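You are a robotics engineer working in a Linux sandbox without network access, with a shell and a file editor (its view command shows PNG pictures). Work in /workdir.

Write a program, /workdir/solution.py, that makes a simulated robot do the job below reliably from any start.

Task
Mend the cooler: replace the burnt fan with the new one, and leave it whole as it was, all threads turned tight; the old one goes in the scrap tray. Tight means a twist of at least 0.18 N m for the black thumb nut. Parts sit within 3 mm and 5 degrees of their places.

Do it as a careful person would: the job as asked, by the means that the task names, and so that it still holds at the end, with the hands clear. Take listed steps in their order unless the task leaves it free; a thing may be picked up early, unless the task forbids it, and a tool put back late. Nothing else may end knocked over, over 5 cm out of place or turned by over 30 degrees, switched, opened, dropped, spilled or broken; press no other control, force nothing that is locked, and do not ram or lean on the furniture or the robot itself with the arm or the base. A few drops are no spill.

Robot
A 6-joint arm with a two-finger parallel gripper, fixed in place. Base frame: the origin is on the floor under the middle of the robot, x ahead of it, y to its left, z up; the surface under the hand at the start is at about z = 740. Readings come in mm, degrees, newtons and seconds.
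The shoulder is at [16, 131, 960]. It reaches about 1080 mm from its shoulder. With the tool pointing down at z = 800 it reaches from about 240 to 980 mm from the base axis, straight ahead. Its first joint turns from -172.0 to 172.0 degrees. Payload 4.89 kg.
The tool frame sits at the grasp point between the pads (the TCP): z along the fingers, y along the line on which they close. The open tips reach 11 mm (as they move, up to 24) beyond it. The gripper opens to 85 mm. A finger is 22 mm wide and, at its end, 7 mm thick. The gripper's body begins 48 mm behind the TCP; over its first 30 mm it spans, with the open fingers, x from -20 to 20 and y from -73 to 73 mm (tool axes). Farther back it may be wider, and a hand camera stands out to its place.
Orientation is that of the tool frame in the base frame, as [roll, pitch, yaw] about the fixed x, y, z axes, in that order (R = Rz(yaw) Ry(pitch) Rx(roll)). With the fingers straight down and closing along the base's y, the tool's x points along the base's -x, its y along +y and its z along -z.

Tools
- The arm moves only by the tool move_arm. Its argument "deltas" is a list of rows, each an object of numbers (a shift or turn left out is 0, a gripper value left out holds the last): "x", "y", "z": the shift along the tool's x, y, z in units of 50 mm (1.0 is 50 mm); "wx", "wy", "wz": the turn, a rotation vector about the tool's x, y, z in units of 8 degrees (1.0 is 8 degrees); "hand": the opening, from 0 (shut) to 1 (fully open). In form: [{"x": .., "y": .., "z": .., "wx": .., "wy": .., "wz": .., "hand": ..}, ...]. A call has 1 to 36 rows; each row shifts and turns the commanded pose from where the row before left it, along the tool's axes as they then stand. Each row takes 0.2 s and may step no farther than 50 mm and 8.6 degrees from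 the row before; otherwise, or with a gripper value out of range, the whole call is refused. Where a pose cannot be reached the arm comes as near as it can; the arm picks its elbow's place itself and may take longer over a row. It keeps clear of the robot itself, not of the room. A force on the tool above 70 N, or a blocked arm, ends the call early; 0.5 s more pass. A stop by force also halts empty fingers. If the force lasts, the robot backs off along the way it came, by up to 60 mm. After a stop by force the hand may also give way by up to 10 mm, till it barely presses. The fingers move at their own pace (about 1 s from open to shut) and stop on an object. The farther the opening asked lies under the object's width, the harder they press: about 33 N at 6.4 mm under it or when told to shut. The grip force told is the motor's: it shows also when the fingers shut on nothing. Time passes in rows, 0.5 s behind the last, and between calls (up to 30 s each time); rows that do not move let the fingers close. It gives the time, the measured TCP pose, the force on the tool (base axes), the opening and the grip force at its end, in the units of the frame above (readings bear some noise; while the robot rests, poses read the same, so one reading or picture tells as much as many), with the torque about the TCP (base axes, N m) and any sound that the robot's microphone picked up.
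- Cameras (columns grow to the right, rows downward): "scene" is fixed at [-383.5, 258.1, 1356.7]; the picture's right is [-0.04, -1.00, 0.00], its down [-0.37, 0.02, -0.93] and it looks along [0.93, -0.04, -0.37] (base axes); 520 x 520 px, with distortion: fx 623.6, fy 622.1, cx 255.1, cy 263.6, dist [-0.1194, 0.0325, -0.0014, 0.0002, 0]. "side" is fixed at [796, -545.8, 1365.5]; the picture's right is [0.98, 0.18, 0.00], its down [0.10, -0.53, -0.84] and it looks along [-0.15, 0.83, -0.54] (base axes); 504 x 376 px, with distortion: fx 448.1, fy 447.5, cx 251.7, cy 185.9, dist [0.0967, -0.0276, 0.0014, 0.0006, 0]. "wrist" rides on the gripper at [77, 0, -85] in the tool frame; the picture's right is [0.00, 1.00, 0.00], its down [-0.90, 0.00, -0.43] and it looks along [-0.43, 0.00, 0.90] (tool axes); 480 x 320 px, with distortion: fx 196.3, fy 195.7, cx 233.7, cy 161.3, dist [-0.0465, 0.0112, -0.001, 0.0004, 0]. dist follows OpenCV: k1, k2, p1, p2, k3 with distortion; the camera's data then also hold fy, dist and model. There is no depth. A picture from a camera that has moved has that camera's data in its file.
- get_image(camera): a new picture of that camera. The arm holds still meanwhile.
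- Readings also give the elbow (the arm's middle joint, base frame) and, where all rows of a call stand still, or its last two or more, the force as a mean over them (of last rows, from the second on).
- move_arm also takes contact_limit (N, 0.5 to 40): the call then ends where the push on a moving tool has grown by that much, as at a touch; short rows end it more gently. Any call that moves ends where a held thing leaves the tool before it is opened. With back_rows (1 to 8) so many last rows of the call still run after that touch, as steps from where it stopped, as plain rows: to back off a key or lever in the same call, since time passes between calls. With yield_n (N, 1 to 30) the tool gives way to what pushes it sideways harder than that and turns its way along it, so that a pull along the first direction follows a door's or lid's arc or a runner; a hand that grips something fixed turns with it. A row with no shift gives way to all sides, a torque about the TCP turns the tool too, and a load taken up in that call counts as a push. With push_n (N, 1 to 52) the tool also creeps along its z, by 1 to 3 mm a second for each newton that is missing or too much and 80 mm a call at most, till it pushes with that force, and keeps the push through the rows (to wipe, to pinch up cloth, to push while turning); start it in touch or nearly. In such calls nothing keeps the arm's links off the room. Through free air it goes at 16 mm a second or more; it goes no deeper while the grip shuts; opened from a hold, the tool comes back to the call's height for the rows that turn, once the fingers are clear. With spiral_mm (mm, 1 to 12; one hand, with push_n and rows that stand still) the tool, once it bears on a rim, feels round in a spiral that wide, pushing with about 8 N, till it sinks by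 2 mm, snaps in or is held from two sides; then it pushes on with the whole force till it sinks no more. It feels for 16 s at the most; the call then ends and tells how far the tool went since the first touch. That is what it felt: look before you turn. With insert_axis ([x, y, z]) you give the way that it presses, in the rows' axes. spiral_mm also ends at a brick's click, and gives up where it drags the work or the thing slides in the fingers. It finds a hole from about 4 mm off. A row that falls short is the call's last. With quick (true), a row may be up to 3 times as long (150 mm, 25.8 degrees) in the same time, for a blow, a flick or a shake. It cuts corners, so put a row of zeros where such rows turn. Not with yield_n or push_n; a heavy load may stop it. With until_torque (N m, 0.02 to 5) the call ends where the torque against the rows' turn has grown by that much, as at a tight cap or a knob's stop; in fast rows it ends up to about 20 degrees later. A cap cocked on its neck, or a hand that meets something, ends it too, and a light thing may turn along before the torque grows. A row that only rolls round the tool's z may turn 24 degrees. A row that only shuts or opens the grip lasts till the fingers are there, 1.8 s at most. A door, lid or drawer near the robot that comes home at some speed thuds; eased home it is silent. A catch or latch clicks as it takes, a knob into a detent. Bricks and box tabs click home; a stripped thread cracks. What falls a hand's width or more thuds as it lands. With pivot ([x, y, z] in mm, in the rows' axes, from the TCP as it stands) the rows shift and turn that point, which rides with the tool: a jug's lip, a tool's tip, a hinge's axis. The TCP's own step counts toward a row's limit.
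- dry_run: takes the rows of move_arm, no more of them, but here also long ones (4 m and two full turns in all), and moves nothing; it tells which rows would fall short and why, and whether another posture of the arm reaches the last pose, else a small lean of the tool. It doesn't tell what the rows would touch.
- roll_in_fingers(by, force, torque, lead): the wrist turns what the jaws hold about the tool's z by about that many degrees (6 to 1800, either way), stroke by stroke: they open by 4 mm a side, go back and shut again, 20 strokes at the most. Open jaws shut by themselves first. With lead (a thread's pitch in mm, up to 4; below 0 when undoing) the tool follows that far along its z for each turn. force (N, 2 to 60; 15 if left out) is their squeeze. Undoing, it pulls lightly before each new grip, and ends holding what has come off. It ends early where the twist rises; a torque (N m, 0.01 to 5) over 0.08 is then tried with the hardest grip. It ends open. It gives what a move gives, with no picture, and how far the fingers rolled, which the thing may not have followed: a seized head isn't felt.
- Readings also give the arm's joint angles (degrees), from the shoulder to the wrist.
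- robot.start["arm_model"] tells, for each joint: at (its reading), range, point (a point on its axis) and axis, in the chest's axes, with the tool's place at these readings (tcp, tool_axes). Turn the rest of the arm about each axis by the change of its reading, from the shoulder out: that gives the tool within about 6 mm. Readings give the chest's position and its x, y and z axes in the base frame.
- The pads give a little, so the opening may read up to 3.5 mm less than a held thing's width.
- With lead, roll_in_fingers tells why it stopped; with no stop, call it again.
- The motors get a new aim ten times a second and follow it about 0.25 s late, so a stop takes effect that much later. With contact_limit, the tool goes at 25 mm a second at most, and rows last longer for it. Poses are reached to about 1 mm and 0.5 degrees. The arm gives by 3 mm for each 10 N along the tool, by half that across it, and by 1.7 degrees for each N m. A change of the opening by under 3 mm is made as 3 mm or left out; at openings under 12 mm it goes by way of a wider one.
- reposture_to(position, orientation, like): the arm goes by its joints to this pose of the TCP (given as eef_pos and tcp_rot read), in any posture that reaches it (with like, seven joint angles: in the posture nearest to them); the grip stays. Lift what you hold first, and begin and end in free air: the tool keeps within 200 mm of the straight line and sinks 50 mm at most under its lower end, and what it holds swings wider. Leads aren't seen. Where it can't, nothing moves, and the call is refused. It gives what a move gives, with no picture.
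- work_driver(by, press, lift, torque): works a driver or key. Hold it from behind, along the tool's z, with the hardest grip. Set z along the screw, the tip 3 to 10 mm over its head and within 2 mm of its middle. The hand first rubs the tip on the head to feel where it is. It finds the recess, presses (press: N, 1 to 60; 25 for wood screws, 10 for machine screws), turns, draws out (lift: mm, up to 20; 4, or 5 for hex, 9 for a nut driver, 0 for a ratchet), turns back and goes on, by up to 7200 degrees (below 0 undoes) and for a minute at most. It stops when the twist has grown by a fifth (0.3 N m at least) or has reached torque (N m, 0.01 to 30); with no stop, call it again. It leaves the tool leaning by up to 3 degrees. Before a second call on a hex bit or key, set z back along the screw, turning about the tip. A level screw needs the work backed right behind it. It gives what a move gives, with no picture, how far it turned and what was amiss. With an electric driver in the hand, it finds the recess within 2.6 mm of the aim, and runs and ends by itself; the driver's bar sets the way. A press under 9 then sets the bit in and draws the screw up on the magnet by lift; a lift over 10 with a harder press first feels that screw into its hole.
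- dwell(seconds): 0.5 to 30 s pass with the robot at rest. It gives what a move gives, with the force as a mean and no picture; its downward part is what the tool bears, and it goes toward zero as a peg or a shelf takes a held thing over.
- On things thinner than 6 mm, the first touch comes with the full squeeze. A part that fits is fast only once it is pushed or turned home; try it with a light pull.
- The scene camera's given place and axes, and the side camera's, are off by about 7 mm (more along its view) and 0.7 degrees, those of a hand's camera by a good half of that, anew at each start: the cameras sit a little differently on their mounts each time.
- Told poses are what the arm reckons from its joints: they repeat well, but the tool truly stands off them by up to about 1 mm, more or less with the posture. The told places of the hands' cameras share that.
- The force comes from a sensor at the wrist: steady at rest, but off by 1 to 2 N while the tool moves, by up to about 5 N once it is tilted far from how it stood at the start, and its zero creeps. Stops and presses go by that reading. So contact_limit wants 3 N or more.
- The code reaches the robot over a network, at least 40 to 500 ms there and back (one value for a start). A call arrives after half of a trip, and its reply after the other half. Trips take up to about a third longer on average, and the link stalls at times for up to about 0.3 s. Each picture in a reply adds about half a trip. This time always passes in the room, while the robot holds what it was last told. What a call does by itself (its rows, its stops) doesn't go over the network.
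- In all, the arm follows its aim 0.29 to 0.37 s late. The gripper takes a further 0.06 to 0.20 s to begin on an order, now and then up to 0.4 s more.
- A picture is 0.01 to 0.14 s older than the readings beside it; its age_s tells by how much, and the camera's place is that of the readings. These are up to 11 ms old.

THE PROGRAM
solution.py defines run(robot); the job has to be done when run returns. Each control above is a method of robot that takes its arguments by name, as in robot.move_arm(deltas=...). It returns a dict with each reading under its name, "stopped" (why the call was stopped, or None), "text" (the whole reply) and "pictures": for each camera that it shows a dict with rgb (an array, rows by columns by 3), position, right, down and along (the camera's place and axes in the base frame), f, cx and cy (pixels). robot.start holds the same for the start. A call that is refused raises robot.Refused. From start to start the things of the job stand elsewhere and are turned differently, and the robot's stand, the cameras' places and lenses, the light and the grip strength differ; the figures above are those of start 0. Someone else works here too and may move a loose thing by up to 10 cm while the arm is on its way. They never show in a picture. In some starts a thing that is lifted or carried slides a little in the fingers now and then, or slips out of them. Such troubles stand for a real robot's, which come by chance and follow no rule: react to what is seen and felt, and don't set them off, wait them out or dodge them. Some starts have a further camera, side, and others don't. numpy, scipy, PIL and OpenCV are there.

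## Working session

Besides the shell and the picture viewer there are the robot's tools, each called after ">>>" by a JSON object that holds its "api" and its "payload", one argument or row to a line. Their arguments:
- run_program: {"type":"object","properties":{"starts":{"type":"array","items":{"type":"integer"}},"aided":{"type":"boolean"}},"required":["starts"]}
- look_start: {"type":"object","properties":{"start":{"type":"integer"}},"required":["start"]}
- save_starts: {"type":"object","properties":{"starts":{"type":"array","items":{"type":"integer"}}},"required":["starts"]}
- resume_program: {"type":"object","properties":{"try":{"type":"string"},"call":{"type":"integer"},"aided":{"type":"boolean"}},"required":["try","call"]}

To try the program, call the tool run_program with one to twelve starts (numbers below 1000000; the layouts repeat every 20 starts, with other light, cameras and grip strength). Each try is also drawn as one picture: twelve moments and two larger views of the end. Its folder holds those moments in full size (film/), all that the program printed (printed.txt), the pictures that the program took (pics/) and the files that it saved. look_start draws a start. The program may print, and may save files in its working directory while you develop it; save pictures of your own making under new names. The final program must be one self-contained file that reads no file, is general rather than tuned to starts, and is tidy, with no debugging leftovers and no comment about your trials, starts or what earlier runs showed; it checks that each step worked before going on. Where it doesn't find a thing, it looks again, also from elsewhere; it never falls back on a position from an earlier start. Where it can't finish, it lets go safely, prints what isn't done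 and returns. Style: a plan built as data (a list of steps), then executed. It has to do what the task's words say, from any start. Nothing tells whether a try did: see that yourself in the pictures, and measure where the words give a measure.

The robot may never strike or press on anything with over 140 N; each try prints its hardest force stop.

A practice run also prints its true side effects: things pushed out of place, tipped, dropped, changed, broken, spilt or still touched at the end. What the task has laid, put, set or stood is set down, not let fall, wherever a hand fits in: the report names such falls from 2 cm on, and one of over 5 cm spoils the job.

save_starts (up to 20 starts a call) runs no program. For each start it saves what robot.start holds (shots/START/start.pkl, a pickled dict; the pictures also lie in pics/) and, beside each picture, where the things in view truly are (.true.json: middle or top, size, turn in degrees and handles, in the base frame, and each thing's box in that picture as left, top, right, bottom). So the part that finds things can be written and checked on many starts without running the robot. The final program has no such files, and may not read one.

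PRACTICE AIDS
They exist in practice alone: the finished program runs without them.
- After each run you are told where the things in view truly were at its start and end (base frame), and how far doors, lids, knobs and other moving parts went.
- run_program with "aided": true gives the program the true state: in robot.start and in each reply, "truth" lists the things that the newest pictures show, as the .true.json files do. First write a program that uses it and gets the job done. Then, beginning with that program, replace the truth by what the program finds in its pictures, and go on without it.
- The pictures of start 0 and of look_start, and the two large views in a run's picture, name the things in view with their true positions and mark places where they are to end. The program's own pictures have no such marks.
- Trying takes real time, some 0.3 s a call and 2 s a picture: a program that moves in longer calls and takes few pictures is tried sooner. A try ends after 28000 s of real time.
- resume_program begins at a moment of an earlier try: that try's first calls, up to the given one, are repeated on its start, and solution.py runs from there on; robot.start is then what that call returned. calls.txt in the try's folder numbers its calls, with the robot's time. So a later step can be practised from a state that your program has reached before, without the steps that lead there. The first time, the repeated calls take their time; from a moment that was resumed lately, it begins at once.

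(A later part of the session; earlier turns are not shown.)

```bash
cd /workdir; ls; wc -l src/*.py dev/*.py; cat src/a_geo.py; cat src/d_arm.py
```

```text
build.sh
dev
pics
runs
shots
solution.py
src
start0
v
   158 src/a_geo.py
   273 src/b_models.py
   330 src/c_vision.py
   115 src/d_arm.py
   149 src/e_scene.py
   284 src/f_hand.py
   397 src/g_job.py
    64 dev/base.py
    21 dev/e1.py
    24 dev/e2.py
    16 dev/e3.py
    36 dev/e4.py
    25 dev/e5.py
    20 dev/e6.py
    10 dev/e7.py
    59 dev/e8.py
     9 dev/ed.py
    10 dev/fs.py
    12 dev/inhand.py
    25 dev/inject.py
    24 dev/lib.py
    28 dev/meas.py
    13 dev/sheet.py
  1762 dev/solution_013.py
    20 dev/stats.py
    13 dev/t1.py
    22 dev/t10.py
    20 dev/t11.py
    23 dev/t2.py
    24 dev/t3.py
    13 dev/t4.py
    22 dev/t5.py
    17 dev/t6.py
    21 dev/t7.py
    31 dev/t8.py
    13 dev/t9.py
    24 dev/ts.py
    15 dev/turns.py
   139 dev/wrap.py
  4281 total
"""Mend the cooler: strip it, swap the burnt fan for the new one and build it up again.

Every thing is found by fitting its model to pictures of the hand camera, which is first
calibrated on the cooler itself. Lengths are in mm, angles in degrees, poses are 4x4 matrices.
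"""
import contextlib
import copy
import itertools
from collections import namedtuple
from dataclasses import dataclass

import cv2
import numpy as np
from scipy.spatial.transform import Rotation

cv2.setNumThreads(1)

UP = np.array([0.0, 0.0, 1.0])
BENCH_Z = 740.0         # nominal height of the bench; the true one is felt for


class Setback(Exception):
    """A step went wrong in a way that another attempt may put right."""


class GiveUp(Exception):
    """The job can't be finished."""


# ---------------------------------------------------------------------------- geometry

def frame(position=(0, 0, 0), turn=(0, 0, 0)):
    """Pose from a position and a rotation vector; both may be stacked."""
    position, turn = np.broadcast_arrays(np.asarray(position, float), np.asarray(turn, float))
    pose = np.zeros(position.shape[:-1] + (4, 4))
    pose[..., :3, :3] = Rotation.from_rotvec(turn.copy(), degrees=True).as_matrix()
    pose[..., :3, 3] = position
    pose[..., 3, 3] = 1
    return pose


def nudged(pose, steps):
    """The pose moved by six numbers in base axes: a shift, and a turn about its own origin."""
    steps = np.asarray(steps, float)
    result = frame(turn=steps.reshape(-1, 6)[:, 3:]).reshape(steps.shape[:-1] + (4, 4)) @ pose
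    result[..., :3, 3] = pose[..., :3, 3] + steps[..., :3]
    return result


def freedom(shifts, turns, axes=np.eye(3)):
    """The steps, one to a row, by which a pose is uncertain along and about the given axes."""
    rows = np.diag(np.r_[shifts, turns]) @ np.kron(np.eye(2), axes[:3, :3].T)
    return rows[rows.any(1)]


def flat(shift, turn):
    """The freedom of a thing that lies on something level."""
    return freedom((shift, shift, 0), (0, 0, turn))


def inverse(pose):
    return np.linalg.inv(pose)


def carry(pose, points):
    return points @ pose[:3, :3].T + pose[:3, 3]


def shifted(pose, shift):
    return frame(shift) @ pose


def at_level(pose, z):
    return shifted(pose, (z - pose[2, 3]) * UP)


def turned(pose, turn):
    return nudged(pose, np.r_[0, 0, 0, turn])


def turn_between(a, b):
    """Rotation vector, in base axes, that takes orientation a to orientation b."""
    return Rotation.from_matrix(b[:3, :3] @ a[:3, :3].T).as_rotvec(degrees=True)


def rotation_onto(a, b):
    """Rotation vector that takes direction a onto direction b."""
    return unit(np.cross(a, b)) * np.degrees(np.arccos(np.clip(a @ b, -1, 1)))


def angle_between(a, b):
    return float(np.linalg.norm(turn_between(a, b)))


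def distance(a, b):
    return float(np.linalg.norm(a[:3, 3] - b[:3, 3]))


def heading(pose):
    return float(np.degrees(np.arctan2(pose[1, 0], pose[0, 0])))


def tilt(pose):
    return float(np.degrees(np.arccos(np.clip(pose[2, 2], -1, 1))))


def unit(vectors):
    return vectors / np.maximum(np.linalg.norm(vectors, axis=-1, keepdims=True), 1e-9)


def pointing_down(position, yaw):
    """Tool pose with the fingers straight down and the camera side toward yaw."""
    return frame(position, yaw * UP) @ frame(turn=(180, 0, 0))


def ramp(values, low, high):
    return np.clip((values - low) / (high - low), 0, 1)


class Box(namedtuple("Box", "pose half")):
    @classmethod
    def between(cls, low, high):
        low, high = np.asarray(low, float), np.asarray(high, float)
        return cls(frame((low + high) / 2), np.abs(high - low) / 2)

    def at(self, pose):
        return Box(pose @ self.pose, self.half)

    def local(self, points):
        return (points - self.pose[:3, 3]) @ self.pose[:3, :3]

    def nearest(self, point):
        return carry(self.pose, np.clip(self.local(point), -self.half, self.half))

    def corners(self):
        return carry(self.pose, np.array(list(itertools.product((-1, 1), repeat=3))) * self.half)

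    def skin(self, spacing):
        """Points all over the surface."""
        ticks = [np.linspace(-h, h, int(np.ceil(2 * h / spacing)) + 1) for h in self.half]
        grid = np.stack(np.meshgrid(*ticks), -1).reshape(-1, 3)
        return carry(self.pose, grid[(np.abs(grid) >= self.half - 1e-6).any(1)])

    def gap(self, points):
        """Signed distance of the points from the surface."""
        beyond = np.abs(self.local(points)) - self.half
        return np.linalg.norm(np.maximum(beyond, 0), axis=-1) + np.minimum(beyond.max(-1), 0)

    def hides(self, points, eye):
        start = self.local(points)
        ray = self.local(eye) - start
        ray[np.abs(ray) < 1e-9] = 1e-9
        half = self.half - 0.3
        first, second = (-half - start) / ray, (half - start) / ray
        enter, leave = np.minimum(first, second).max(1), np.maximum(first, second).min(1)
        return (enter < leave) & (leave > 0) & (enter < 1)


# ---------------------------------------------------------------------------- the arm

class Arm:
    """Takes the tool through poses in the base frame, within the reach and the wrist's range."""
    SPAN = 806.0                                # upper arm and forearm, a little short of straight
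    SIDE, FORWARD, HAND = 133.3, 99.7, 242.0    # the three links of the wrist
    NEAREST = 290.0                             # from the base axis
    ROLL_LIMIT = 166.0
    FULL_OPENING = 85.0

    def __init__(self, robot):
        self.robot = robot
        self.shoulder = np.add(robot.start["chest position"], robot.start["arm_model"]["point"][0])
        self._read(robot.start)
        self.aim = self.pose
        self.mount = Mount(robot.start["pictures"]["wrist"], self.pose)
        self.idle_pull = self.idle_twist = 0.0

    def _read(self, reply):
        self.pose = frame(reply["eef_pos"], Rotation.from_euler("xyz", reply["tcp_rot"], degrees=True).as_rotvec(degrees=True))
        self.opening = reply["gripper_width"]
        self.pull = -reply.get("mean force", reply["contact_force"])[2]
        self.twist = reply["wrist_torque"][2]
        self.let_slip = "left the tool" in (reply["stopped"] or "")

    def _wrist(self, position, axis):
        """How far upper arm and forearm have to span, and the tool's x at zero roll."""
        wrist = position - self.HAND * axis - self.shoulder
        swing = np.arctan2(wrist[1], wrist[0]) - np.arcsin(min(1, self.SIDE / np.hypot(*wrist[:2])))
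        side = np.array([-np.sin(swing), np.cos(swing), 0])
        inward = unit(np.cross(side, axis))
        return np.linalg.norm(wrist - self.SIDE * side + self.FORWARD * inward), inward

    def roll(self, pose):
        """The angle of the last joint at that pose."""
        inward = self._wrist(pose[:3, 3], pose[:3, 2])[1]
        return float(np.degrees(np.arctan2(-inward @ pose[:3, 1], inward @ pose[:3, 0])))

    def posed(self, position, axis, roll):
        inward, pose = self._wrist(position, axis)[1], frame(position)
        pose[:3, :3] = np.c_[inward, np.cross(axis, inward), axis]
        return pose @ frame(turn=roll * UP)

    def spans(self, pose):
        return self._wrist(pose[:3, 3], pose[:3, 2])[0] < self.SPAN and np.hypot(*pose[:2, 3]) > self.NEAREST

    def reaches(self, pose):
        return self.spans(pose) and abs(self.roll(pose)) < self.ROLL_LIMIT + 1

    def path(self, start, end, step=45.0):
        """Poses along the straight line, one to a row; the wrist goes the way round that it can."""
        ends = np.array([np.r_[pose[:3, 3], pose[:3, 2], self.roll(pose)] for pose in (start, end)])
        count = max(1, int(np.ceil(distance(start, end) / step)))
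        while True:
            poses = [self.posed(row[:3], unit(row[3:6]), row[6]) for row in np.linspace(*ends, count + 1)]
            widest = max(map(angle_between, poses, poses[1:]))
            if widest < 8.2:
                return poses[1:]
            count = int(np.ceil(count * widest / 8))

    def follow(self, poses, opening=None, **limits):
        """Goes through the poses; tells whether it got to the last without a stop."""
        for first in range(0, len(poses), 36):
            rows = []
            for pose in poses[first:first + 36]:
                step = inverse(self.aim) @ pose
                values = np.r_[step[:3, 3] / 50, turn_between(frame(), step) / 8].round(5)
                rows.append(dict(zip(("x", "y", "z", "wx", "wy", "wz"), values.tolist())))
                if opening is not None:
                    rows[-1]["hand"] = opening / self.FULL_OPENING
                self.aim = pose
            if not self._send(rows, **limits):
                return False
        return True

    def _send(self, rows, **limits):
        reply = self.robot.move_arm(deltas=rows, **limits)
        self._read(reply)
        if reply["stopped"] or distance(self.aim, self.pose) > 6 or angle_between(self.aim, self.pose) > 2:
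            self.aim = self.pose
        return not reply["stopped"]

    def move(self, pose, step=45.0, **limits):
        return self.follow(self.path(self.aim, pose, step), **limits)

    def settle(self, pose):
        """Takes out what the measured pose still lacks, by halves, since every move errs a little."""
        if distance(self.aim, pose) + angle_between(self.aim, pose) > 0.05:
            self.move(pose)
        for _ in range(3):
            if distance(self.pose, pose) < 0.55 and angle_between(self.pose, pose) < 0.4:
                return
            self.aim = nudged(pose, np.r_[(self.pose - pose)[:3, 3], turn_between(pose, self.pose)] / 2)
            self.move(pose)

    def spin(self, angle, lead=0.0, step=24.0, **limits):
        """Rolls about the tool's z, which screws in for a positive angle, and follows the lead."""
        angles = np.linspace(0, angle, int(np.ceil(abs(angle) / (step - 0.1))) + 1)[1:, None]
        return self.follow(list(self.aim @ frame(angles * lead / 360 * UP, angles * UP)), **limits)

    def rest(self):
        """Stands still for steady readings."""
        self._read(self.robot.dwell(seconds=0.5))

    def tare(self):
        """Notes what the wrist's sensor reads in free air."""
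        self.rest()
        self.idle_pull, self.idle_twist = self.pull, self.twist

    def set_opening(self, opening):
        self._send([{"hand": min(opening / self.FULL_OPENING, 1)}])

    def look(self):
        self.rest()
        return View(self.robot.get_image(camera="wrist")["pictures"]["wrist"], self.mount, self.pose, self.opening)
```

```bash
cd /workdir; cat src/e_scene.py
```

```text
# ---------------------------------------------------------------------------- what is where

NO_FIT = Fit(None, 0.0, 0.0, 0.0)
WORKSPACE = Box.between((-450, -380, -500), (450, 120, 500))     # in the cooler's frame, clear of the walls


def merit(fit):
    return fit.support * fit.fill * min(1, 1.6 * fit.seen)


class Scene:
    """The things on the bench as far as they have been seen, and the room between them."""
    CELLS = np.stack(np.meshgrid(np.arange(100.0, 1100, 10), np.arange(-800.0, 800, 10), indexing="ij"), -1)

    def __init__(self):
        self.things = make_things()
        self.cooler, self.tray = self.things["cooler"], self.things["tray"]
        self.bench = BENCH_Z
        self.mat = np.zeros(self.CELLS.shape[:2], bool)
        self.rng = np.random.default_rng(0)

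    def known(self, *ignored):
        return [thing for thing in self.things.values() if thing.pose is not None and thing not in ignored]

    def obstacles(self, *ignored):
        return [box for thing in self.known(*ignored) for box in thing.boxes()]

    def mounted(self):
        return [thing for thing in self.things.values() if thing.mounted]

    def home(self, thing):
        return self.cooler.pose @ thing.home

    def put_cooler(self, pose):
        for thing in self.mounted():
            thing.pose = at_level(pose, self.bench) @ thing.home

    def at_home(self, thing, pose):
        home = self.home(thing)
        return distance(pose, home) < 2.5 and angle_between(thing.nearest_variant(pose, home), home) < 4

    def over_cooler(self, points):
        return (np.abs(carry(inverse(self.cooler.pose), points)[..., :2]) < (105, 40)).all(-1)

    def in_tray(self, pose):
        return self.tray.pose is not None and (np.abs(carry(inverse(self.tray.pose), pose[:3, 3])) < (46, 46, 25)).all()

    def floor(self, thing, pose):
        return self.bench + TRAY_FLOOR * (thing is not self.tray and self.in_tray(pose))

    def resting(self, thing, pose):
        """The pose squared up with the floor under it, or None if the thing doesn't lie flat there."""
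        axis = np.abs(pose[2, :3]).argmax()
        normal = pose[:3, axis] * np.sign(pose[2, axis])
        level = turned(pose, rotation_onto(normal, UP))
        drop = thing.shape.foot(level) - self.floor(thing, pose)
        flat_enough = np.abs(carry(level - pose, thing.shape.corners)[:, 2]).max() < 4.5
        return shifted(level, -drop * UP) if flat_enough and abs(drop) < 6 else None

    def on_stud(self, thing, pose):
        if thing.kind is not NUT:
            return False
        shift = (pose - self.home(thing))[:3, 3]
        return np.hypot(*shift[:2]) < 3 and -3 < shift[2] < 9 and tilt(pose) < 12

    def note(self, thing, pose):
        """Notes where a thing lies: with its y as level as its symmetry allows, or else the way round it was."""
        if abs(pose[2, 2]) < 0.7:
            pose = min(thing.variants(pose), key=lambda variant: abs(variant[2, 1]))
        elif thing.last is not None:
            pose = thing.nearest_variant(pose, thing.last)
        thing.mounted = self.on_stud(thing, pose)
        squared = at_level(self.home(thing), pose[2, 3]) if thing.mounted else self.resting(thing, pose)
        thing.pose = thing.last = pose if squared is None else squared

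    def chart(self, view):
        """Notes where the view shows bare mat."""
        cells = view.cells(view.project(np.insert(self.CELLS, 2, self.bench, -1)))
        self.mat |= (view.clear & view.bench() & (view.colours[MAT] > 0.5))[cells]

    def clearance(self, boxes, poses, ignored=(), spacing=7.0):
        """How near boxes that ride on the poses come to the things (up to 40), and to the bench."""
        skin = np.vstack([box.skin(max(spacing, box.half.min() / 2)) for box in boxes])
        points = np.vstack([carry(pose, skin) for pose in poses])
        gap = 40.0
        for box in self.obstacles(*ignored):
            gap = box.gap(points[points[:, 2] < box.corners()[:, 2].max() + gap]).min(initial=gap)
        return float(gap), float(points[:, 2].min() - self.bench)

    def free_spots(self, thing):
        """Level poses on bare mat before the cooler with room for the thing, the best first."""
        points = np.insert(self.CELLS, 2, self.bench + 5, -1)
        free = self.mat.copy()
        for box in self.obstacles(thing):
            free &= box.gap(points) > 28
        offsets = np.stack(np.meshgrid(np.arange(-450.0, 451, 10), np.arange(-340.0, -99, 10)), -1).reshape(-1, 2)
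        outline = Box(frame(), thing.shape.half() * (1, 1, 0) + (4, 4, 0)).skin(15)
        for offset in offsets[np.argsort(np.linalg.norm(offsets - thing.aside, axis=1))]:
            spot = self.cooler.pose @ frame((*offset, 0))
            cells = np.round((carry(spot, outline)[:, :2] - self.CELLS[0, 0]) / 10).astype(int)
            if (cells >= 0).all() and (cells < free.shape).all() and free[tuple(cells.T)].all():
                yield spot

    def tray_spots(self):
        offsets = sorted(itertools.product((0, -13, 13, -26, 26), repeat=2), key=lambda offset: np.hypot(*offset))
        return [at_level(self.tray.pose, self.bench + TRAY_FLOOR) @ frame((*offset, 0)) for offset in offsets]

    def rests(self, thing, shape, tumbled):
        """The ways a thing can lie: turned so, with its foot between two heights, and leaning by so much."""
        floors = [(self.bench, self.bench, 0)]
        if tumbled:
            top = max(part.pose[2, 3] + part.shape.half()[2] for part in self.mounted() if part.kind in (PLATE, FAN))
            floors += [(self.bench, self.bench + 25, 14), (top, self.bench + STUD_TOP if thing.kind is PLATE else top, 10)]
        for rest, (low, high, lean) in itertools.product(thing.kind.rests if tumbled else (0,), floors):
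            turn = frame(turn=(0, rest, 0))
            yield turn, low - shape.foot(turn), high - shape.foot(turn), lean

    def search(self, thing, views, shape=None, tumbled=False, around=None, scope=np.inf):
        """The best fit of a thing in the last of the views, within scope of the pose around.

        A thing that may have tumbled is sought on all its sides, leaning, on the cooler and in its own place.
        """
        def may_lie(points):
            near = np.linalg.norm(points[..., :2] - (0 if around is None else around[:2, 3]), axis=-1) < scope
            borne = (points[..., 2] < self.bench + STUD_TOP / 2) | self.over_cooler(points) if tumbled else True
            return near & borne & (thing.kind is FIXTURE or WORKSPACE.at(self.cooler.pose).gap(points) < 100)

        shape, screens, rng = shape or thing.shape, self.obstacles(thing), self.rng
        evidence, size = Evidence(shape, views, self.known(thing), bench_only=True), float(shape.half().max())
        shift, turn, guesses = 4 + size / 10, min(14, 4 + 300 / size), []
        for rest, low, high, lean in self.rests(thing, shape, tumbled):
            turns = frame(turn=rng.normal(size=(3000, 3)) * (lean, lean, 0)) @ frame(turn=rng.uniform(0, 360, (3000, 1)) * UP)
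            seeds = evidence.seeds(turns @ rest, rng.uniform(low, high, 3000), may_lie, rng)
            spread = freedom((shift, shift, 0.5 * lean + views[-1].mount.slack / 2), (lean, lean, turn))
            guesses += [(pose, spread / 2, 0.08 * (lean > 0)) for pose in evolve(evidence, seeds, spread, rng)[:3]]
        if tumbled:
            guesses.append((shifted(self.home(thing), 3 * UP), freedom((1, 1, 3), (1, 1, 1)), 0))
        rated = [(0.0, -1, NO_FIT)]
        for guess, spread, doubt in guesses:
            fit = track(shape, guess, views, spread, rng, screens)
            if thing.kind is FIXTURE:
                rated.append((merit(fit), len(rated), fit))
            elif may_lie(fit.pose[:3, 3]) and abs(min(self.clearance(shape.boxes, [fit.pose], [thing]))) < 6:
                mat, explained = np.min([view.surroundings(Box(fit.pose, shape.half()), screens) for view in views], 0)
                fit = fit._replace(fill=fit.fill * ramp(explained, 0.5, 0.85))
                rated.append((merit(fit) * (0.65 + 0.35 * mat) - doubt, len(rated), fit))
        return max(rated)[-1]
```

```bash
cd /workdir; cat src/f_hand.py
```

```text
# ---------------------------------------------------------------------------- handling things

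Grasp = namedtuple("Grasp", "tool in_hand")

HOVER = 45.0                    # from where the last straight stretch of the way begins
PITCH_RANGE = (-50.0, 30.0)     # how far the hand can lean close to the bench: camera up, camera down


def outward_lean(point, angle):
    """The rotation vector that swings a tool, pointing down at the point, to point away from the robot."""
    return angle * np.cross(unit(point * (1, 1, 0)), UP)


def grip_pitch(in_hand):
    """By how much the tool is pitched about the closing line from standing square on the held thing."""
    back = -inverse(in_hand)[:3, 2]
    return float(np.degrees(np.arctan2(back[0], back[2])))


def between_pads(in_hand):
    """A pose in the tool frame less what the flat pads rule out: it can only slide and pitch."""
    return frame(in_hand[:3, 3] * (1, 0, 1), (180, 0, 0)) @ frame(turn=(0, -grip_pitch(in_hand), 0))


class Hand:
    """Travels, looks, and takes and sets down things."""

    def __init__(self, robot):
        self.arm, self.scene = Arm(robot), Scene()
        self.held, self.in_hand = None, None

    def load(self, tool=np.eye(4)):
        return [box.at(tool @ self.in_hand) for box in self.held.shape.boxes] if self.held else []

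    def follow(self, poses, **options):
        """Goes through the poses, minding the held thing; tells whether it went without a stop."""
        arrived = self.arm.follow(poses, **options)
        if self.held and (self.arm.let_slip or self.arm.opening < self.held.width() - 6):
            thing, self.held = self.held, None
            thing.lose(self.arm.pose @ self.in_hand)
            raise Setback(f"the {thing.name} slipped from the fingers")
        return arrived

    def move(self, pose, step=30.0, **options):
        return self.follow(self.arm.path(self.arm.aim, pose, step), **options)

    def travel(self, goal, opening=None):
        """Goes to the goal over whatever stands in between, no higher than it has to."""
        arm, step = self.arm, 26.0 if self.held else 45.0
        riders = hand_boxes(max(arm.opening, opening or 0)) + self.load()
        for level, sloping in itertools.product(np.arange(self.scene.bench + 60, 1160, 12), (False, True)):
            first, last = (at_level(pose, max(pose[2, 3], level)) for pose in (arm.aim, goal))
            last = goal if sloping else last
            crossing = [first] + arm.path(first, last, 18)
            if all(map(arm.spans, crossing[1:])):
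                gap, height = self.scene.clearance(riders, crossing, spacing=14)
                if gap > 16 and height > 43:
                    legs = [leg for leg in ((arm.aim, first), (first, last), (last, goal))
                            if distance(*leg) + angle_between(*leg) > 0.05]
                    if not self.follow([pose for leg in legs for pose in arm.path(*leg, step)], opening=opening):
                        raise Setback("the hand was stopped on its way")
                    return
        raise Setback("there is no clear way for the hand")

    def lower(self, goal, force=5.0, beyond=4.0):
        """Goes down until it touches something; tells how far above the goal it ended."""
        near = shifted(goal, 13 * UP)
        if self.arm.aim[2, 3] < near[2, 3] or self.move(near, 5, contact_limit=force):
            self.move(shifted(goal, -beyond * UP), 2, contact_limit=force)
        return self.arm.pose[2, 3] - goal[2, 3]

    def rise(self, height):
        """Goes straight up, as far as the arm reaches; a held thing that is caught is let go of."""
        arm = self.arm
        steps = itertools.takewhile(arm.spans, arm.path(arm.aim, shifted(arm.aim, height * UP), 5))
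        if not self.follow(list(steps), contact_limit=18) and self.held:
            arm.rest()
            if arm.pull > 12:
                self.move(shifted(arm.pose, -0.3 * arm.pull * UP))
                thing = self.let_go()
                thing.lose(thing.pose)
                raise Setback(f"the {thing.name} is caught")

    def look(self):
        view = self.arm.look()
        if not self.held and self.scene.cooler.pose is not None:
            self.scene.chart(view)
        return view

    def look_at(self, point, height, yaw=None):
        """A picture from about that height over the point, or None if the hand can't get there."""
        yaw = heading(self.arm.aim) if yaw is None else yaw
        riders = hand_boxes(self.arm.opening) + self.load()
        for more, lean, turn in itertools.product((0, 50, 100), (0, 10, 20, 30, -12, -25), (0, 30, -30, 90, -90, 180)):
            pose = frame(point, outward_lean(point, lean)) @ pointing_down((0, 0, height + more), yaw + turn) @ frame((-25, 0, 0))
            if self.arm.reaches(pose) and self.scene.clearance(riders, [pose], spacing=14)[0] > 25:
                self.travel(pose, None if self.held else Arm.FULL_OPENING)
                return self.look()
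        return None

    def find(self, thing, tumbled=True):
        """Looks for a thing where it was last, then in widening circles; a second view has to bear it out."""
        scene, last, yaw = self.scene, thing.last, heading(self.arm.aim)
        tumbled, workspace = tumbled and thing.kind is not FIXTURE, WORKSPACE.at(scene.cooler.pose)
        for radius, count, height, scope in ((0, 1, 190, 200), (0, 3, 240, 280), (150, 6, 260, 450), (350, 8, 320, np.inf)):
            for angle in yaw + 360 * np.arange(count) / count + 90 * (count == 3):
                point = carry(frame(last[:3, 3], angle * UP), np.array([radius, 0, 0]))
                point = workspace.nearest(np.r_[point[:2], max(scene.bench, point[2] - 60) if radius == 0 else scene.bench])
                view = self.look_at(point, height, None if radius else angle)
                fit = scene.search(thing, [view], None, tumbled, last, scope) if view else NO_FIT
                if merit(fit) > 0.25:
                    closer = self.look_at(fit.pose[:3, 3], 110 + thing.shape.half().max(), heading(self.arm.aim) + 75)
                    fit = scene.search(thing, [view, closer], None, tumbled, fit.pose, 110) if closer else fit
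                    if thing.bears_out(fit):
                        scene.note(thing, fit.pose)
                        return
        raise GiveUp(f"the {thing.name} is nowhere to be seen")

    def confirm(self, thing):
        """Checks in a new picture that a loose thing lies where it was, and notes its exact place."""
        scene = self.scene
        lying = scene.resting(thing, thing.pose) is not None
        spread = flat(3, 0 if thing.kind is NUT and tilt(thing.pose) < 20 else 3) if lying else freedom((2, 2, 2), (2, 2, 2))
        screens = scene.obstacles(thing) + self.load(self.arm.pose)
        fit = track(thing.shape, thing.pose, [self.look()], spread, scene.rng, screens)
        if not thing.bears_out(fit):
            thing.lose(thing.pose)
            raise Setback(f"the {thing.name} is not where it was")
        scene.note(thing, fit.pose)

    def grasps(self, thing, pitches):
        """All ways to grip the thing across its y, pitched so about that line from the side that is up."""
        reach, half = tip_reach(thing.width()), thing.shape.half()
        for pose, pitch in itertools.product(thing.variants(thing.pose), pitches):
            side = 90 * round(np.degrees(np.arctan2(pose[2, 0], pose[2, 2])) / 90)
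            if abs(pose[2, 1]) > min(abs(variant[2, 1]) for variant in thing.variants(pose)) + (0.1 if side % 180 else 0.6):
                continue
            slants = [(half[0 if side % 180 else 2], pitch)]
            if side:
                if (pitch < 0) != (side > 0) and side % 180:
                    continue
                slants.append((half[2 if side % 180 else 0] + 2, sum(PITCH_RANGE) - pitch))
            spare = 2.0 if side else thing.kind.spare
            depth = min((height - spare - 11 * abs(np.sin(np.radians(slant)))) / np.cos(np.radians(slant))
                        for height, slant in slants)
            tool = frame(turn=(0, side + pitch, 0)) @ pointing_down((0, 0, reach - depth), 0)
            yield Grasp(pose @ tool, inverse(tool))

    def choose_grasp(self, thing):
        """The squarest grasp with room for the hand; a thing that has tipped is gripped so that it can be stood up."""
        arm, boxes = self.arm, hand_boxes(thing.width() + 14)
        choices = [(0,), (-10, 10), (-20, 20), (-32,)] if tilt(thing.pose) < 45 else [PITCH_RANGE, (-35, 15), (-20, 0)]
        rated = []
        for pitches in choices:
            for grasp in self.grasps(thing, pitches):
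                way = [grasp.tool @ frame((0, 0, -back)) for back in (3, 20, HOVER)]
                if all(map(arm.reaches, way + [grasp.tool, shifted(grasp.tool, HOVER * UP)])):
                    gap, height = self.scene.clearance(boxes, way, [thing])
                    turning = abs(arm.roll(grasp.tool) - arm.roll(arm.aim)) / 150
                    at_home = self.scene.home(thing) @ inverse(thing.pose) @ grasp.tool
                    awkward = 3 * (thing.kind is PLATE and not arm.reaches(at_home))
                    if min(gap, height) > 0:
                        rated.append((min(gap, 14) - turning - awkward - abs(pitches[0]) / 20, len(rated), grasp))
            if rated and max(rated)[0] > 2:
                break
        if not rated:
            if not thing.mounted:
                thing.lose(thing.pose)
            raise Setback(f"there is no room to grip the {thing.name}")
        return max(rated)[-1]

    def shut_on(self, thing):
        self.arm.set_opening(thing.width() - 10)
        if abs(self.arm.opening - thing.width() + 1) > 3.5:
            self.arm.set_opening(thing.width() + 14)
            thing.lose(thing.pose)
            raise Setback(f"the fingers missed the {thing.name}")

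    def aim_at(self, thing, grasp):
        """The tool pose of the grasp on the thing as it lies now."""
        if not thing.mounted:
            self.confirm(thing)
        return thing.nearest_variant(thing.pose, grasp.tool @ grasp.in_hand) @ inverse(grasp.in_hand)

    def take(self, thing):
        """Grips a thing, watching it all the way down, and lifts it clear."""
        if self.held is thing:
            return
        for _ in range(4):
            grasp = self.choose_grasp(thing)
            self.travel(grasp.tool @ frame((0, 0, -HOVER)), thing.width() + 14)
            tool = self.aim_at(thing, grasp)
            if distance(tool, grasp.tool) < 2.5:
                break
        else:
            raise Setback(f"the {thing.name} won't lie still")
        if not self.move(tool, 5, contact_limit=6):
            raise Setback(f"the fingers met something on their way to the {thing.name}")
        tool = self.aim_at(thing, grasp)
        if distance(tool, self.arm.pose) > 5:
            raise Setback(f"the {thing.name} has shifted")
        self.arm.settle(tool)
        self.shut_on(thing)
        self.hold(thing, between_pads(inverse(self.arm.pose) @ tool @ grasp.in_hand))

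    def hold(self, thing, in_hand):
        """Lifts the gripped thing straight up: off the studs, or off the bench."""
        gripped = self.arm.pose @ in_hand
        over_studs = self.scene.bench + STUD_TOP + 6 - thing.shape.foot(gripped)
        thing.home = thing.nearest_variant(thing.home, thing.home @ inverse(thing.pose) @ gripped)
        self.held, self.in_hand = thing, in_hand
        thing.lose(gripped)
        self.rise(max(over_studs, 12) if self.scene.over_cooler(gripped[:3, 3]) else 20)

    def check_hold(self):
        """Measures how the thing now sits in the fingers; tells whether that could be seen."""
        view, plays = self.look(), [((1.5, 0.4, 4), (0.5, 4, 0.5))]
        if self.held.kind is NUT:       # so small that its size says little of its distance
            plays.insert(0, ((0, 0.4, 4), (0, 0, 0)))
        for shifts, turns in plays:
            fit = track(self.held.shape, view.tool @ self.in_hand, [view], freedom(shifts, turns, view.tool), self.scene.rng)
            if self.held.bears_out(fit):
                self.in_hand = between_pads(inverse(view.tool) @ fit.pose)
                return True
        return False

    def setting(self, spot, yaw, lean):
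        """The tool pose that sets the held thing on the spot, as nearly upright as the hand can turn it."""
        pitch = grip_pitch(self.in_hand)
        side = 0 if abs(pitch) < 95 else 90 * np.sign(pitch)
        pose = spot @ frame(turn=yaw * UP) @ frame(turn=(0, np.clip(pitch - side, *PITCH_RANGE) - pitch, 0))
        pose = turned(pose, outward_lean(spot[:3, 3], lean))
        return shifted(pose, (spot[2, 3] - self.held.shape.foot(pose)) * UP) @ inverse(self.in_hand)

    def choose_setting(self, spots, leans=(0,)):
        arm, boxes = self.arm, hand_boxes(self.held.width() + 14)
        for lean in leans:
            for spot in spots:
                options = [(spot, yaw, lean) for yaw in self.held.kind.yaws if yaw % 90 == 0]
                for option in sorted(options, key=lambda o: abs(arm.roll(self.setting(*o)) - arm.roll(arm.aim))):
                    way = [shifted(self.setting(*option), up * UP) for up in (8, 30, 70)]
                    if all(map(arm.reaches, way)) and self.scene.clearance(boxes + self.load(), way)[0] > 5:
                        return option
        raise Setback(f"there is no room to set the {self.held.name} down")

    def set_down(self, option):
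        self.check_hold()
        tool = self.setting(*option)
        self.move(shifted(tool, HOVER * UP))
        if self.lower(tool, beyond=10) > 13:
            self.scene.mat[np.linalg.norm(self.scene.CELLS - tool[:2, 3], axis=-1) < self.held.shape.half().max()] = False
            raise Setback(f"something lies where the {self.held.name} was to go")
        thing = self.let_go()
        self.scene.note(thing, shifted(thing.pose, (option[0][2, 3] - thing.shape.foot(thing.pose)) * UP))
        self.confirm(thing)

    def park(self):
        """Lays the held thing on a free spot of the mat."""
        option = self.choose_setting(self.scene.free_spots(self.held))
        self.travel(shifted(self.setting(*option), HOVER * UP))
        self.set_down(option)

    def let_go(self):
        thing, self.held = self.held, None
        thing.pose = thing.last = self.arm.pose @ self.in_hand
        self.arm.set_opening(thing.width() + 14)
        self.move(self.arm.aim @ frame((0, 0, -HOVER)), 12)
        return thing

    def take_squarely(self, thing):
        """Takes a thing, and takes it afresh until it sits square and deep in the fingers."""
        for _ in range(5):
            self.take(thing)
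            if self.check_hold() and self.holds_squarely():
                return
            self.park()
        raise Setback(f"the {thing.name} won't sit square in the fingers")

    def holds_squarely(self):
        thing = self.held
        slide = self.in_hand[2, 3] - thing.grip_height()
        return tilt(self.in_hand) > 174 and slide < (3 if thing.kind is NUT else 11)
```

```bash
cd /workdir; cat src/g_job.py
```

```text
# ---------------------------------------------------------------------------- the steps of the job

SURVEY_HEIGHT = 1100.0          # clear of everything on the bench
SURVEY_POINTS = ((680, 0), (600, 300), (600, -300), (430, 0), (400, 480), (400, -480))
TIGHT = 0.18                    # N m
TWIST_AIM = 2 * TIGHT           # leaves room for the sensor's noise
STROKE = 2 * Arm.ROLL_LIMIT
FREE_RISE = 6.0                 # how far above its seat a nut leaves the thread


class Mender(Hand):
    """Every step checks its own result, and may be begun again after a setback."""

    def __init__(self, robot):
        super().__init__(robot)
        self.things = self.scene.things
        self.views = []

    def look_over(self, cooler, distances):
        """A picture from high up, at the first of the distances behind the cooler that the arm reaches."""
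        over = at_level(cooler, SURVEY_HEIGHT - 40)
        self.move(next(filter(self.arm.reaches, (over @ pointing_down((0, y, 0), -90) for y in distances)), self.arm.aim), 45)
        return self.look()

    def find_cooler(self):
        arm, scene = self.arm, self.scene
        whole = assembly(scene.mounted())
        self.move(at_level(arm.aim, max(arm.aim[2, 3], SURVEY_HEIGHT)), opening=Arm.FULL_OPENING)
        for point in SURVEY_POINTS:
            self.move(pointing_down((*point, SURVEY_HEIGHT), 180), 45)
            first = self.look()
            fit = scene.search(scene.cooler, [first], whole)
            if merit(fit) < 0.25:
                continue
            pose = fit.pose if fit.pose[:2, 1] @ fit.pose[:2, 3] > 0 else turned(fit.pose, 180 * UP)
            second = self.look_over(pose, range(50, -300, -25))
            fit = track(whole, pose, [second], freedom((6, 6, 4), (0, 0, 1.5)), scene.rng)
            if scene.cooler.bears_out(fit):
                scene.put_cooler(fit.pose)
                self.views = [first, second]
                for view in self.views:
                    scene.chart(view)
                return
            self.move(at_level(arm.aim, SURVEY_HEIGHT))
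        raise GiveUp("the cooler is nowhere to be seen")

    def find_leaflet(self):
        """The leaflet only has to be kept clear of; the job goes on if there is none."""
        leaflet, over = self.things["leaflet"], self.arm.aim
        for turn in (50, -50, None):
            fit = self.scene.search(leaflet, self.views)
            if leaflet.bears_out(fit):
                leaflet.pose = fit.pose
                return
            if turn:
                self.move(turned(over, turn * UP))
                self.views.append(self.look())

    def chart_front(self):
        self.views.append(self.look_over(self.scene.cooler.pose, range(-225, 0, 25)))

    def feel_bench(self):
        spot = next(filter(self.arm.reaches, (pose @ pointing_down((0, 0, tip_reach(26)), -90)
                                              for pose in self.scene.free_spots(self.things["frame"]))), None)
        if spot is None:
            raise GiveUp("there is no free room on the bench")
        self.travel(shifted(spot, 30 * UP), 26)
        height = self.lower(spot, force=4, beyond=15)
        self.rise(20)
        if abs(height) > 12:
            raise Setback("the bench was not felt")
        self.scene.bench += height
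        self.scene.put_cooler(self.scene.cooler.pose)

    def calibrate_camera(self):
        scene = self.scene
        centre = carry(scene.cooler.pose, STUD_TOP * UP)
        yaws = [heading(scene.cooler.pose) + turn for turn in (0, 90, 180, 270)]
        yaws.sort(key=lambda yaw: self.arm.roll(pointing_down(centre, yaw)))
        views = [view for view in (self.look_at(centre, 75, yaw) for yaw in yaws) if view]
        fit = calibrate(assembly(scene.mounted()), scene.cooler.pose, self.views[1:2] + views, scene.rng)
        if fit.support < 0.7:
            raise Setback("the pictures of the cooler don't agree")
        scene.put_cooler(fit.pose)
        leaflet = self.things["leaflet"]
        if leaflet.pose is not None:
            leaflet.pose = track(leaflet.shape, at_level(leaflet.pose, scene.bench), self.views + views,
                                 freedom((20, 5, 0), (0, 0, 1), leaflet.pose), scene.rng, scene.obstacles(leaflet)).pose

    def locate(self, name):
        """Finds a thing in the pictures taken so far, or else goes looking."""
        thing = self.things[name]
        fit = max((self.scene.search(thing, [view]) for view in self.views), key=merit)
        if thing.bears_out(fit) and fit.seen > 0.6:
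            self.scene.note(thing, fit.pose)
        else:
            thing.lose(self.scene.cooler.pose if fit.pose is None or merit(fit) < 0.25 else fit.pose)
            self.find(thing, tumbled=False)

    def sighted(self, name):
        """The thing of that name, which is first looked for if it has been lost."""
        thing = self.things[name]
        if thing.pose is None and self.held is not thing:
            self.find(thing)
        return thing

    def lay_aside(self, name):
        thing, scene = self.sighted(name), self.scene
        if (self.held is thing or thing.mounted or scene.resting(thing, thing.pose) is None
                or scene.clearance(thing.shape.boxes, [thing.pose], [thing])[0] < 20):
            self.take(thing)
            self.park()

    def pick_out_burnt_fan(self):
        scene, burnt_shape = self.scene, fan_shape(True)
        view = self.look_at(carry(scene.cooler.pose, STUD_TOP * UP), 60)
        fans = [thing for thing in scene.mounted() if thing.kind is FAN]
        scores = [colour_fill(burnt_shape, fan.pose, [view], scene.obstacles(fan))[0]
                  - colour_fill(fan.shape, fan.pose, [view], scene.obstacles(fan))[0] for fan in fans]
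        if np.diff(sorted(scores))[-1] < 0.15:
            self.move(turned(self.arm.aim, 40 * np.sign(self.arm.roll(self.arm.aim)) * UP))
            raise Setback("no fan stands out as burnt")
        burnt = self.things.pop(fans[np.argmax(scores)].name)
        burnt.name, burnt.shape, burnt.aside = "burnt fan", burnt_shape, (170, -290)
        self.things[burnt.name] = burnt
        self.things["new fan"].home = burnt.home

    def scrap(self, name):
        scene, tray, thing = self.scene, self.sighted("tray"), self.sighted(name)
        if self.held is thing or not scene.in_tray(thing.pose):
            self.take(thing)
            for _ in range(2):
                option = self.choose_setting(scene.tray_spots(), leans=(0, 8, 16, 24))
                self.travel(shifted(self.setting(*option), HOVER * UP))
                self.confirm(tray)
            self.set_down(option)
        self.look_at(tray.pose[:3, 3], 130)
        self.confirm(tray)
        self.confirm(thing)
        if not scene.in_tray(thing.pose):
            raise Setback(f"the {name} is not in the tray")

    def offer(self, home, offset):
        """Holds the thing just over the mouth of its place, shifted by offset; gives the tool pose at the mouth."""
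        thing, arm = self.held, self.arm
        mouth = at_level(home, self.scene.bench + thing.kind.entry + thing.shape.half()[2]) @ frame((*offset, 0))
        over = max(0, STUD_TOP - thing.kind.entry) + 18
        for stage in (over, 11):
            tool = shifted(mouth, stage * UP) @ inverse(self.in_hand)
            if distance(tool, arm.aim) > 60 or angle_between(tool, arm.aim) > 15:
                self.travel(tool)
            elif not self.move(tool, 5, contact_limit=6):
                raise Setback(f"the {thing.name} met something over its place")
            if stage == over and not (self.check_hold() and self.holds_squarely()):
                self.park()
                raise Setback(f"the {thing.name} has slid in the fingers")
        tool = mouth @ inverse(self.in_hand)
        if self.move(shifted(tool, 2.5 * UP), 2.5, contact_limit=5):
            arm.settle(shifted(tool, 2.5 * UP))
        return tool

    def offsets(self):
        """Where to try a part: at its place, then all round it."""
        return [(0, 0)] + [radius * point for radius in (1.2, 2.4) for point in circle(1, sides=6)]

    def install(self, name):
        """Sets a plate over the studs, or a fan into its seat."""
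        thing, scene = self.sighted(name), self.scene
        if self.held is thing or not scene.at_home(thing, thing.pose):
            self.take_squarely(thing)
            self.insert(self.choose_home())
            self.let_go()
        else:
            self.look_at(thing.pose[:3, 3], 90)
        fit = track(thing.shape, scene.home(thing), [self.look()], flat(1, 1), scene.rng, scene.obstacles(thing))
        if not (thing.bears_out(fit) and scene.at_home(thing, fit.pose)):
            thing.lose(scene.home(thing))
            raise Setback(f"the {name} doesn't sit in its place")
        thing.pose, thing.mounted = scene.home(thing), True

    def choose_home(self):
        """A plate goes back the way round that it was, if it can; a fan, with the least turn of the wrist."""
        arm, boxes, rated = self.arm, hand_boxes(self.held.width() + 14), []
        for home in self.held.variants(self.scene.home(self.held)):
            tool = home @ inverse(self.in_hand)
            if arm.reaches(tool) and self.scene.clearance(boxes, [shifted(tool, 4 * UP)])[0] > 1:
                rated.append((abs(arm.roll(tool) - arm.roll(arm.aim)) * (self.held.kind is FAN), len(rated), home))
        if not rated:
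            self.park()
            raise Setback("the part can't be put in as it is held")
        return min(rated)[-1]

    def insert(self, home):
        thing = self.held
        for offset in self.offsets():
            mouth = self.offer(home, offset)
            seated = at_level(mouth, (home @ inverse(self.in_hand))[2, 3])
            if thing.kind is PLATE:
                pitch = grip_pitch(self.in_hand)
                if self.lower(mouth, force=4, beyond=5) > -4 or not self.check_hold() or abs(grip_pitch(self.in_hand) - pitch) > 1.2:
                    self.rise(10)
                    continue
            if self.lower(seated, force=8, beyond=3) < 1.8:
                return
            self.rise(8)
        self.park()
        raise Setback(f"the {thing.name} won't go into its place")

    def rise_of(self, nut):
        return nut.pose[2, 3] - self.scene.home(nut)[2, 3]

    def nut_grip(self, centre, nut, roll):
        """The tool pose on a nut whose centre stands there, with the wrist at that roll."""
        return self.arm.posed(centre[:3, 3] + nut.grip_height() * UP, -UP, roll)

    def regrip(self, nut, roll):
        """Takes hold of a nut on its stud."""
        arm, grip = self.arm, self.nut_grip(nut.pose, nut, roll)
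        arm.set_opening(nut.width() + 12)
        if distance(arm.aim, grip) > 10:
            self.travel(shifted(self.nut_grip(nut.pose, nut, arm.roll(arm.aim)), 40 * UP))
            arm.spin(roll - arm.roll(arm.aim))
            if self.lower(grip, force=6, beyond=0) > 2:
                raise Setback(f"the fingers met something on their way to the {nut.name}")
        else:
            arm.spin(roll - arm.roll(arm.aim))
        if distance(arm.pose, grip) > 1:
            arm.settle(grip)
        arm.tare()
        self.shut_on(nut)

    def turn(self, nut, angle, **limits):
        """Turns the gripped nut along its thread and notes how high it then stands; tells whether it turned freely."""
        arm, before = self.arm, self.arm.roll(self.arm.aim)
        freely = arm.spin(angle, THREAD_PITCH * (angle < 0 or self.rise_of(nut) > 0.5), **limits)
        rise = self.rise_of(nut) - (arm.roll(arm.aim) - before) / 360 * THREAD_PITCH
        nut.pose = shifted(self.scene.home(nut), np.clip(rise, 0, FREE_RISE) * UP)
        return freely

    def thread_holds(self):
        """Pulls lightly on the gripped nut."""
        arm, grip = self.arm, self.arm.aim
        height = arm.pose[2, 3]
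        arm.follow([at_level(grip, max(grip[2, 3], height) + up) for up in (1.5, 3, 4.5, 4.5, 4.5, 4.5)])
        holds = arm.pose[2, 3] - height < 2 or arm.pull - arm.idle_pull > 4
        if holds:
            arm.follow([at_level(grip, height)])
        return holds

    def unscrew(self, name):
        nut = self.sighted(name)
        for _ in range(14 if nut.mounted else 0):
            self.regrip(nut, Arm.ROLL_LIMIT)
            self.turn(nut, -STROKE)
            if self.rise_of(nut) > FREE_RISE - 2 and not self.thread_holds():
                self.hold(nut, frame(nut.grip_height() * UP, (180, 0, 0)))
                break
        if nut.mounted:
            raise Setback(f"the {name} won't come off")
        self.lay_aside(name)

    def start_thread(self, nut):
        """Sets the nut on its stud and turns it till the thread has caught."""
        arm, seat = self.arm, self.scene.home(nut)
        self.take_squarely(nut)
        home = at_level(self.nut_grip(seat, nut, 2 - Arm.ROLL_LIMIT) @ frame(turn=(180, 0, 0)), seat[2, 3])
        for offset in self.offsets():
            mouth = self.offer(home, offset)
            arm.tare()
            if self.lower(mouth, force=4, beyond=6) < (THREAD_TOP - STUD_TOP) / 2:
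                self.move(shifted(arm.aim, -1.2 * UP))
                arm.spin(Arm.ROLL_LIMIT - arm.roll(arm.aim), THREAD_PITCH)
                if self.thread_holds():
                    self.held, nut.pose, nut.mounted = None, shifted(seat, (FREE_RISE - THREAD_PITCH / 2) * UP), True
                    return
            self.rise(8)
        self.park()
        raise Setback(f"the {nut.name} won't go onto its thread")

    def screw_on(self, name, slack=0.0):
        """Runs a nut down until it is snug, or less than slack above its seat."""
        nut = self.sighted(name)
        if not nut.mounted:
            self.start_thread(nut)
        for _ in range(12):
            self.regrip(nut, -Arm.ROLL_LIMIT)
            snug = not self.turn(nut, STROKE, until_torque=0.15) and self.rise_of(nut) < 2.5
            if snug:
                nut.pose = self.scene.home(nut)
            if snug or self.rise_of(nut) < slack:
                self.leave_nut(nut)
                return
        self.unscrew(name)
        raise Setback(f"the {name} doesn't come down on the grille")

    def leave_nut(self, nut):
        self.arm.set_opening(nut.width() + 12)
        self.rise(40)

    def tighten(self, name):
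        """Turns a nut on, a little at a time, until it stands against the twist aimed at."""
        nut, arm = self.things[name], self.arm
        if not nut.mounted:
            self.screw_on(name)
        for _ in range(4):
            self.regrip(nut, -Arm.ROLL_LIMIT)
            while arm.roll(arm.aim) < Arm.ROLL_LIMIT - 4:
                arm.follow([arm.aim @ frame(turn=4 * UP)] * 3)
                if arm.twist - arm.idle_twist > TWIST_AIM:
                    self.leave_nut(nut)
                    return
        raise Setback(f"the {name} doesn't get tight")

    def inspect(self):
        scene = self.scene
        view = self.look_at(carry(scene.cooler.pose, STUD_TOP * UP), 110, heading(scene.cooler.pose) - 90)
        if refine(assembly(scene.mounted()), scene.cooler.pose, [view], flat(1, 0.5)).support < 0.6:
            raise Setback("the cooler doesn't look as it did")

    def withdraw(self):
        self.arm.set_opening(max(self.arm.opening, 40))
        self.rise(100)

    def recover(self):
        """Gets the hand clear after a setback."""
        self.rise(40)

    def abandon(self):
        """Sets down what is held, and gets the hand clear."""
        for attempt in (self.park, self.set_down_here):
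            if self.held:
                with contextlib.suppress(Setback, GiveUp):
                    attempt()
        self.withdraw()

    def set_down_here(self):
        self.lower(at_level(self.arm.aim, self.scene.bench))
        self.let_go()


# ---------------------------------------------------------------------------- the plan

Step = namedtuple("Step", "words action arguments", defaults=((),))

PLAN = [
    Step("find the cooler", Mender.find_cooler),
    Step("find the leaflet", Mender.find_leaflet),
    Step("look for room before the cooler", Mender.chart_front),
    Step("feel for the bench", Mender.feel_bench),
    Step("calibrate the hand camera", Mender.calibrate_camera),
    Step("find the scrap tray", Mender.locate, ("tray",)),
    Step("find the new fan", Mender.locate, ("new fan",)),
    Step("take off the left nut", Mender.unscrew, ("left nut",)),
    Step("take off the right nut", Mender.unscrew, ("right nut",)),
    Step("lift off the grille", Mender.lay_aside, ("grille",)),
    Step("lift off the filter cassette", Mender.lay_aside, ("cassette",)),
    Step("lift off the fan frame", Mender.lay_aside, ("frame",)),
    Step("pick out the burnt fan", Mender.pick_out_burnt_fan),
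    Step("put the burnt fan in the scrap tray", Mender.scrap, ("burnt fan",)),
    Step("seat the new fan", Mender.install, ("new fan",)),
    Step("put back the fan frame", Mender.install, ("frame",)),
    Step("put back the filter cassette", Mender.install, ("cassette",)),
    Step("put back the grille", Mender.install, ("grille",)),
    Step("screw on the left nut, loosely", Mender.screw_on, ("left nut", 1.2)),
    Step("screw on the right nut", Mender.screw_on, ("right nut",)),
    Step("screw down the left nut", Mender.screw_on, ("left nut",)),
    Step("tighten the right nut", Mender.tighten, ("right nut",)),
    Step("tighten the left nut", Mender.tighten, ("left nut",)),
    Step("check that the right nut is still tight", Mender.tighten, ("right nut",)),
    Step("check that the burnt fan still lies in the tray", Mender.scrap, ("burnt fan",)),
    Step("look the cooler over", Mender.inspect),
    Step("take the hand away", Mender.withdraw),
]
ATTEMPTS = 8


def carry_out(mender, step):
    for attempt in range(ATTEMPTS):
        try:
            if attempt:
                mender.recover()
            return step.action(mender, *step.arguments)
        except Setback as setback:
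            print(f"{step.words}: {setback}")
    raise GiveUp(f"{ATTEMPTS} attempts failed")


def run(robot):
    mender = Mender(robot)
    for index, step in enumerate(PLAN):
        try:
            carry_out(mender, step)
        except (GiveUp, robot.Refused) as trouble:
            mender.abandon()
            print(f"Stopped: {trouble}. Not done: {'; '.join(rest.words for rest in PLAN[index:])}.")
            return
    print("The cooler is mended.")
```

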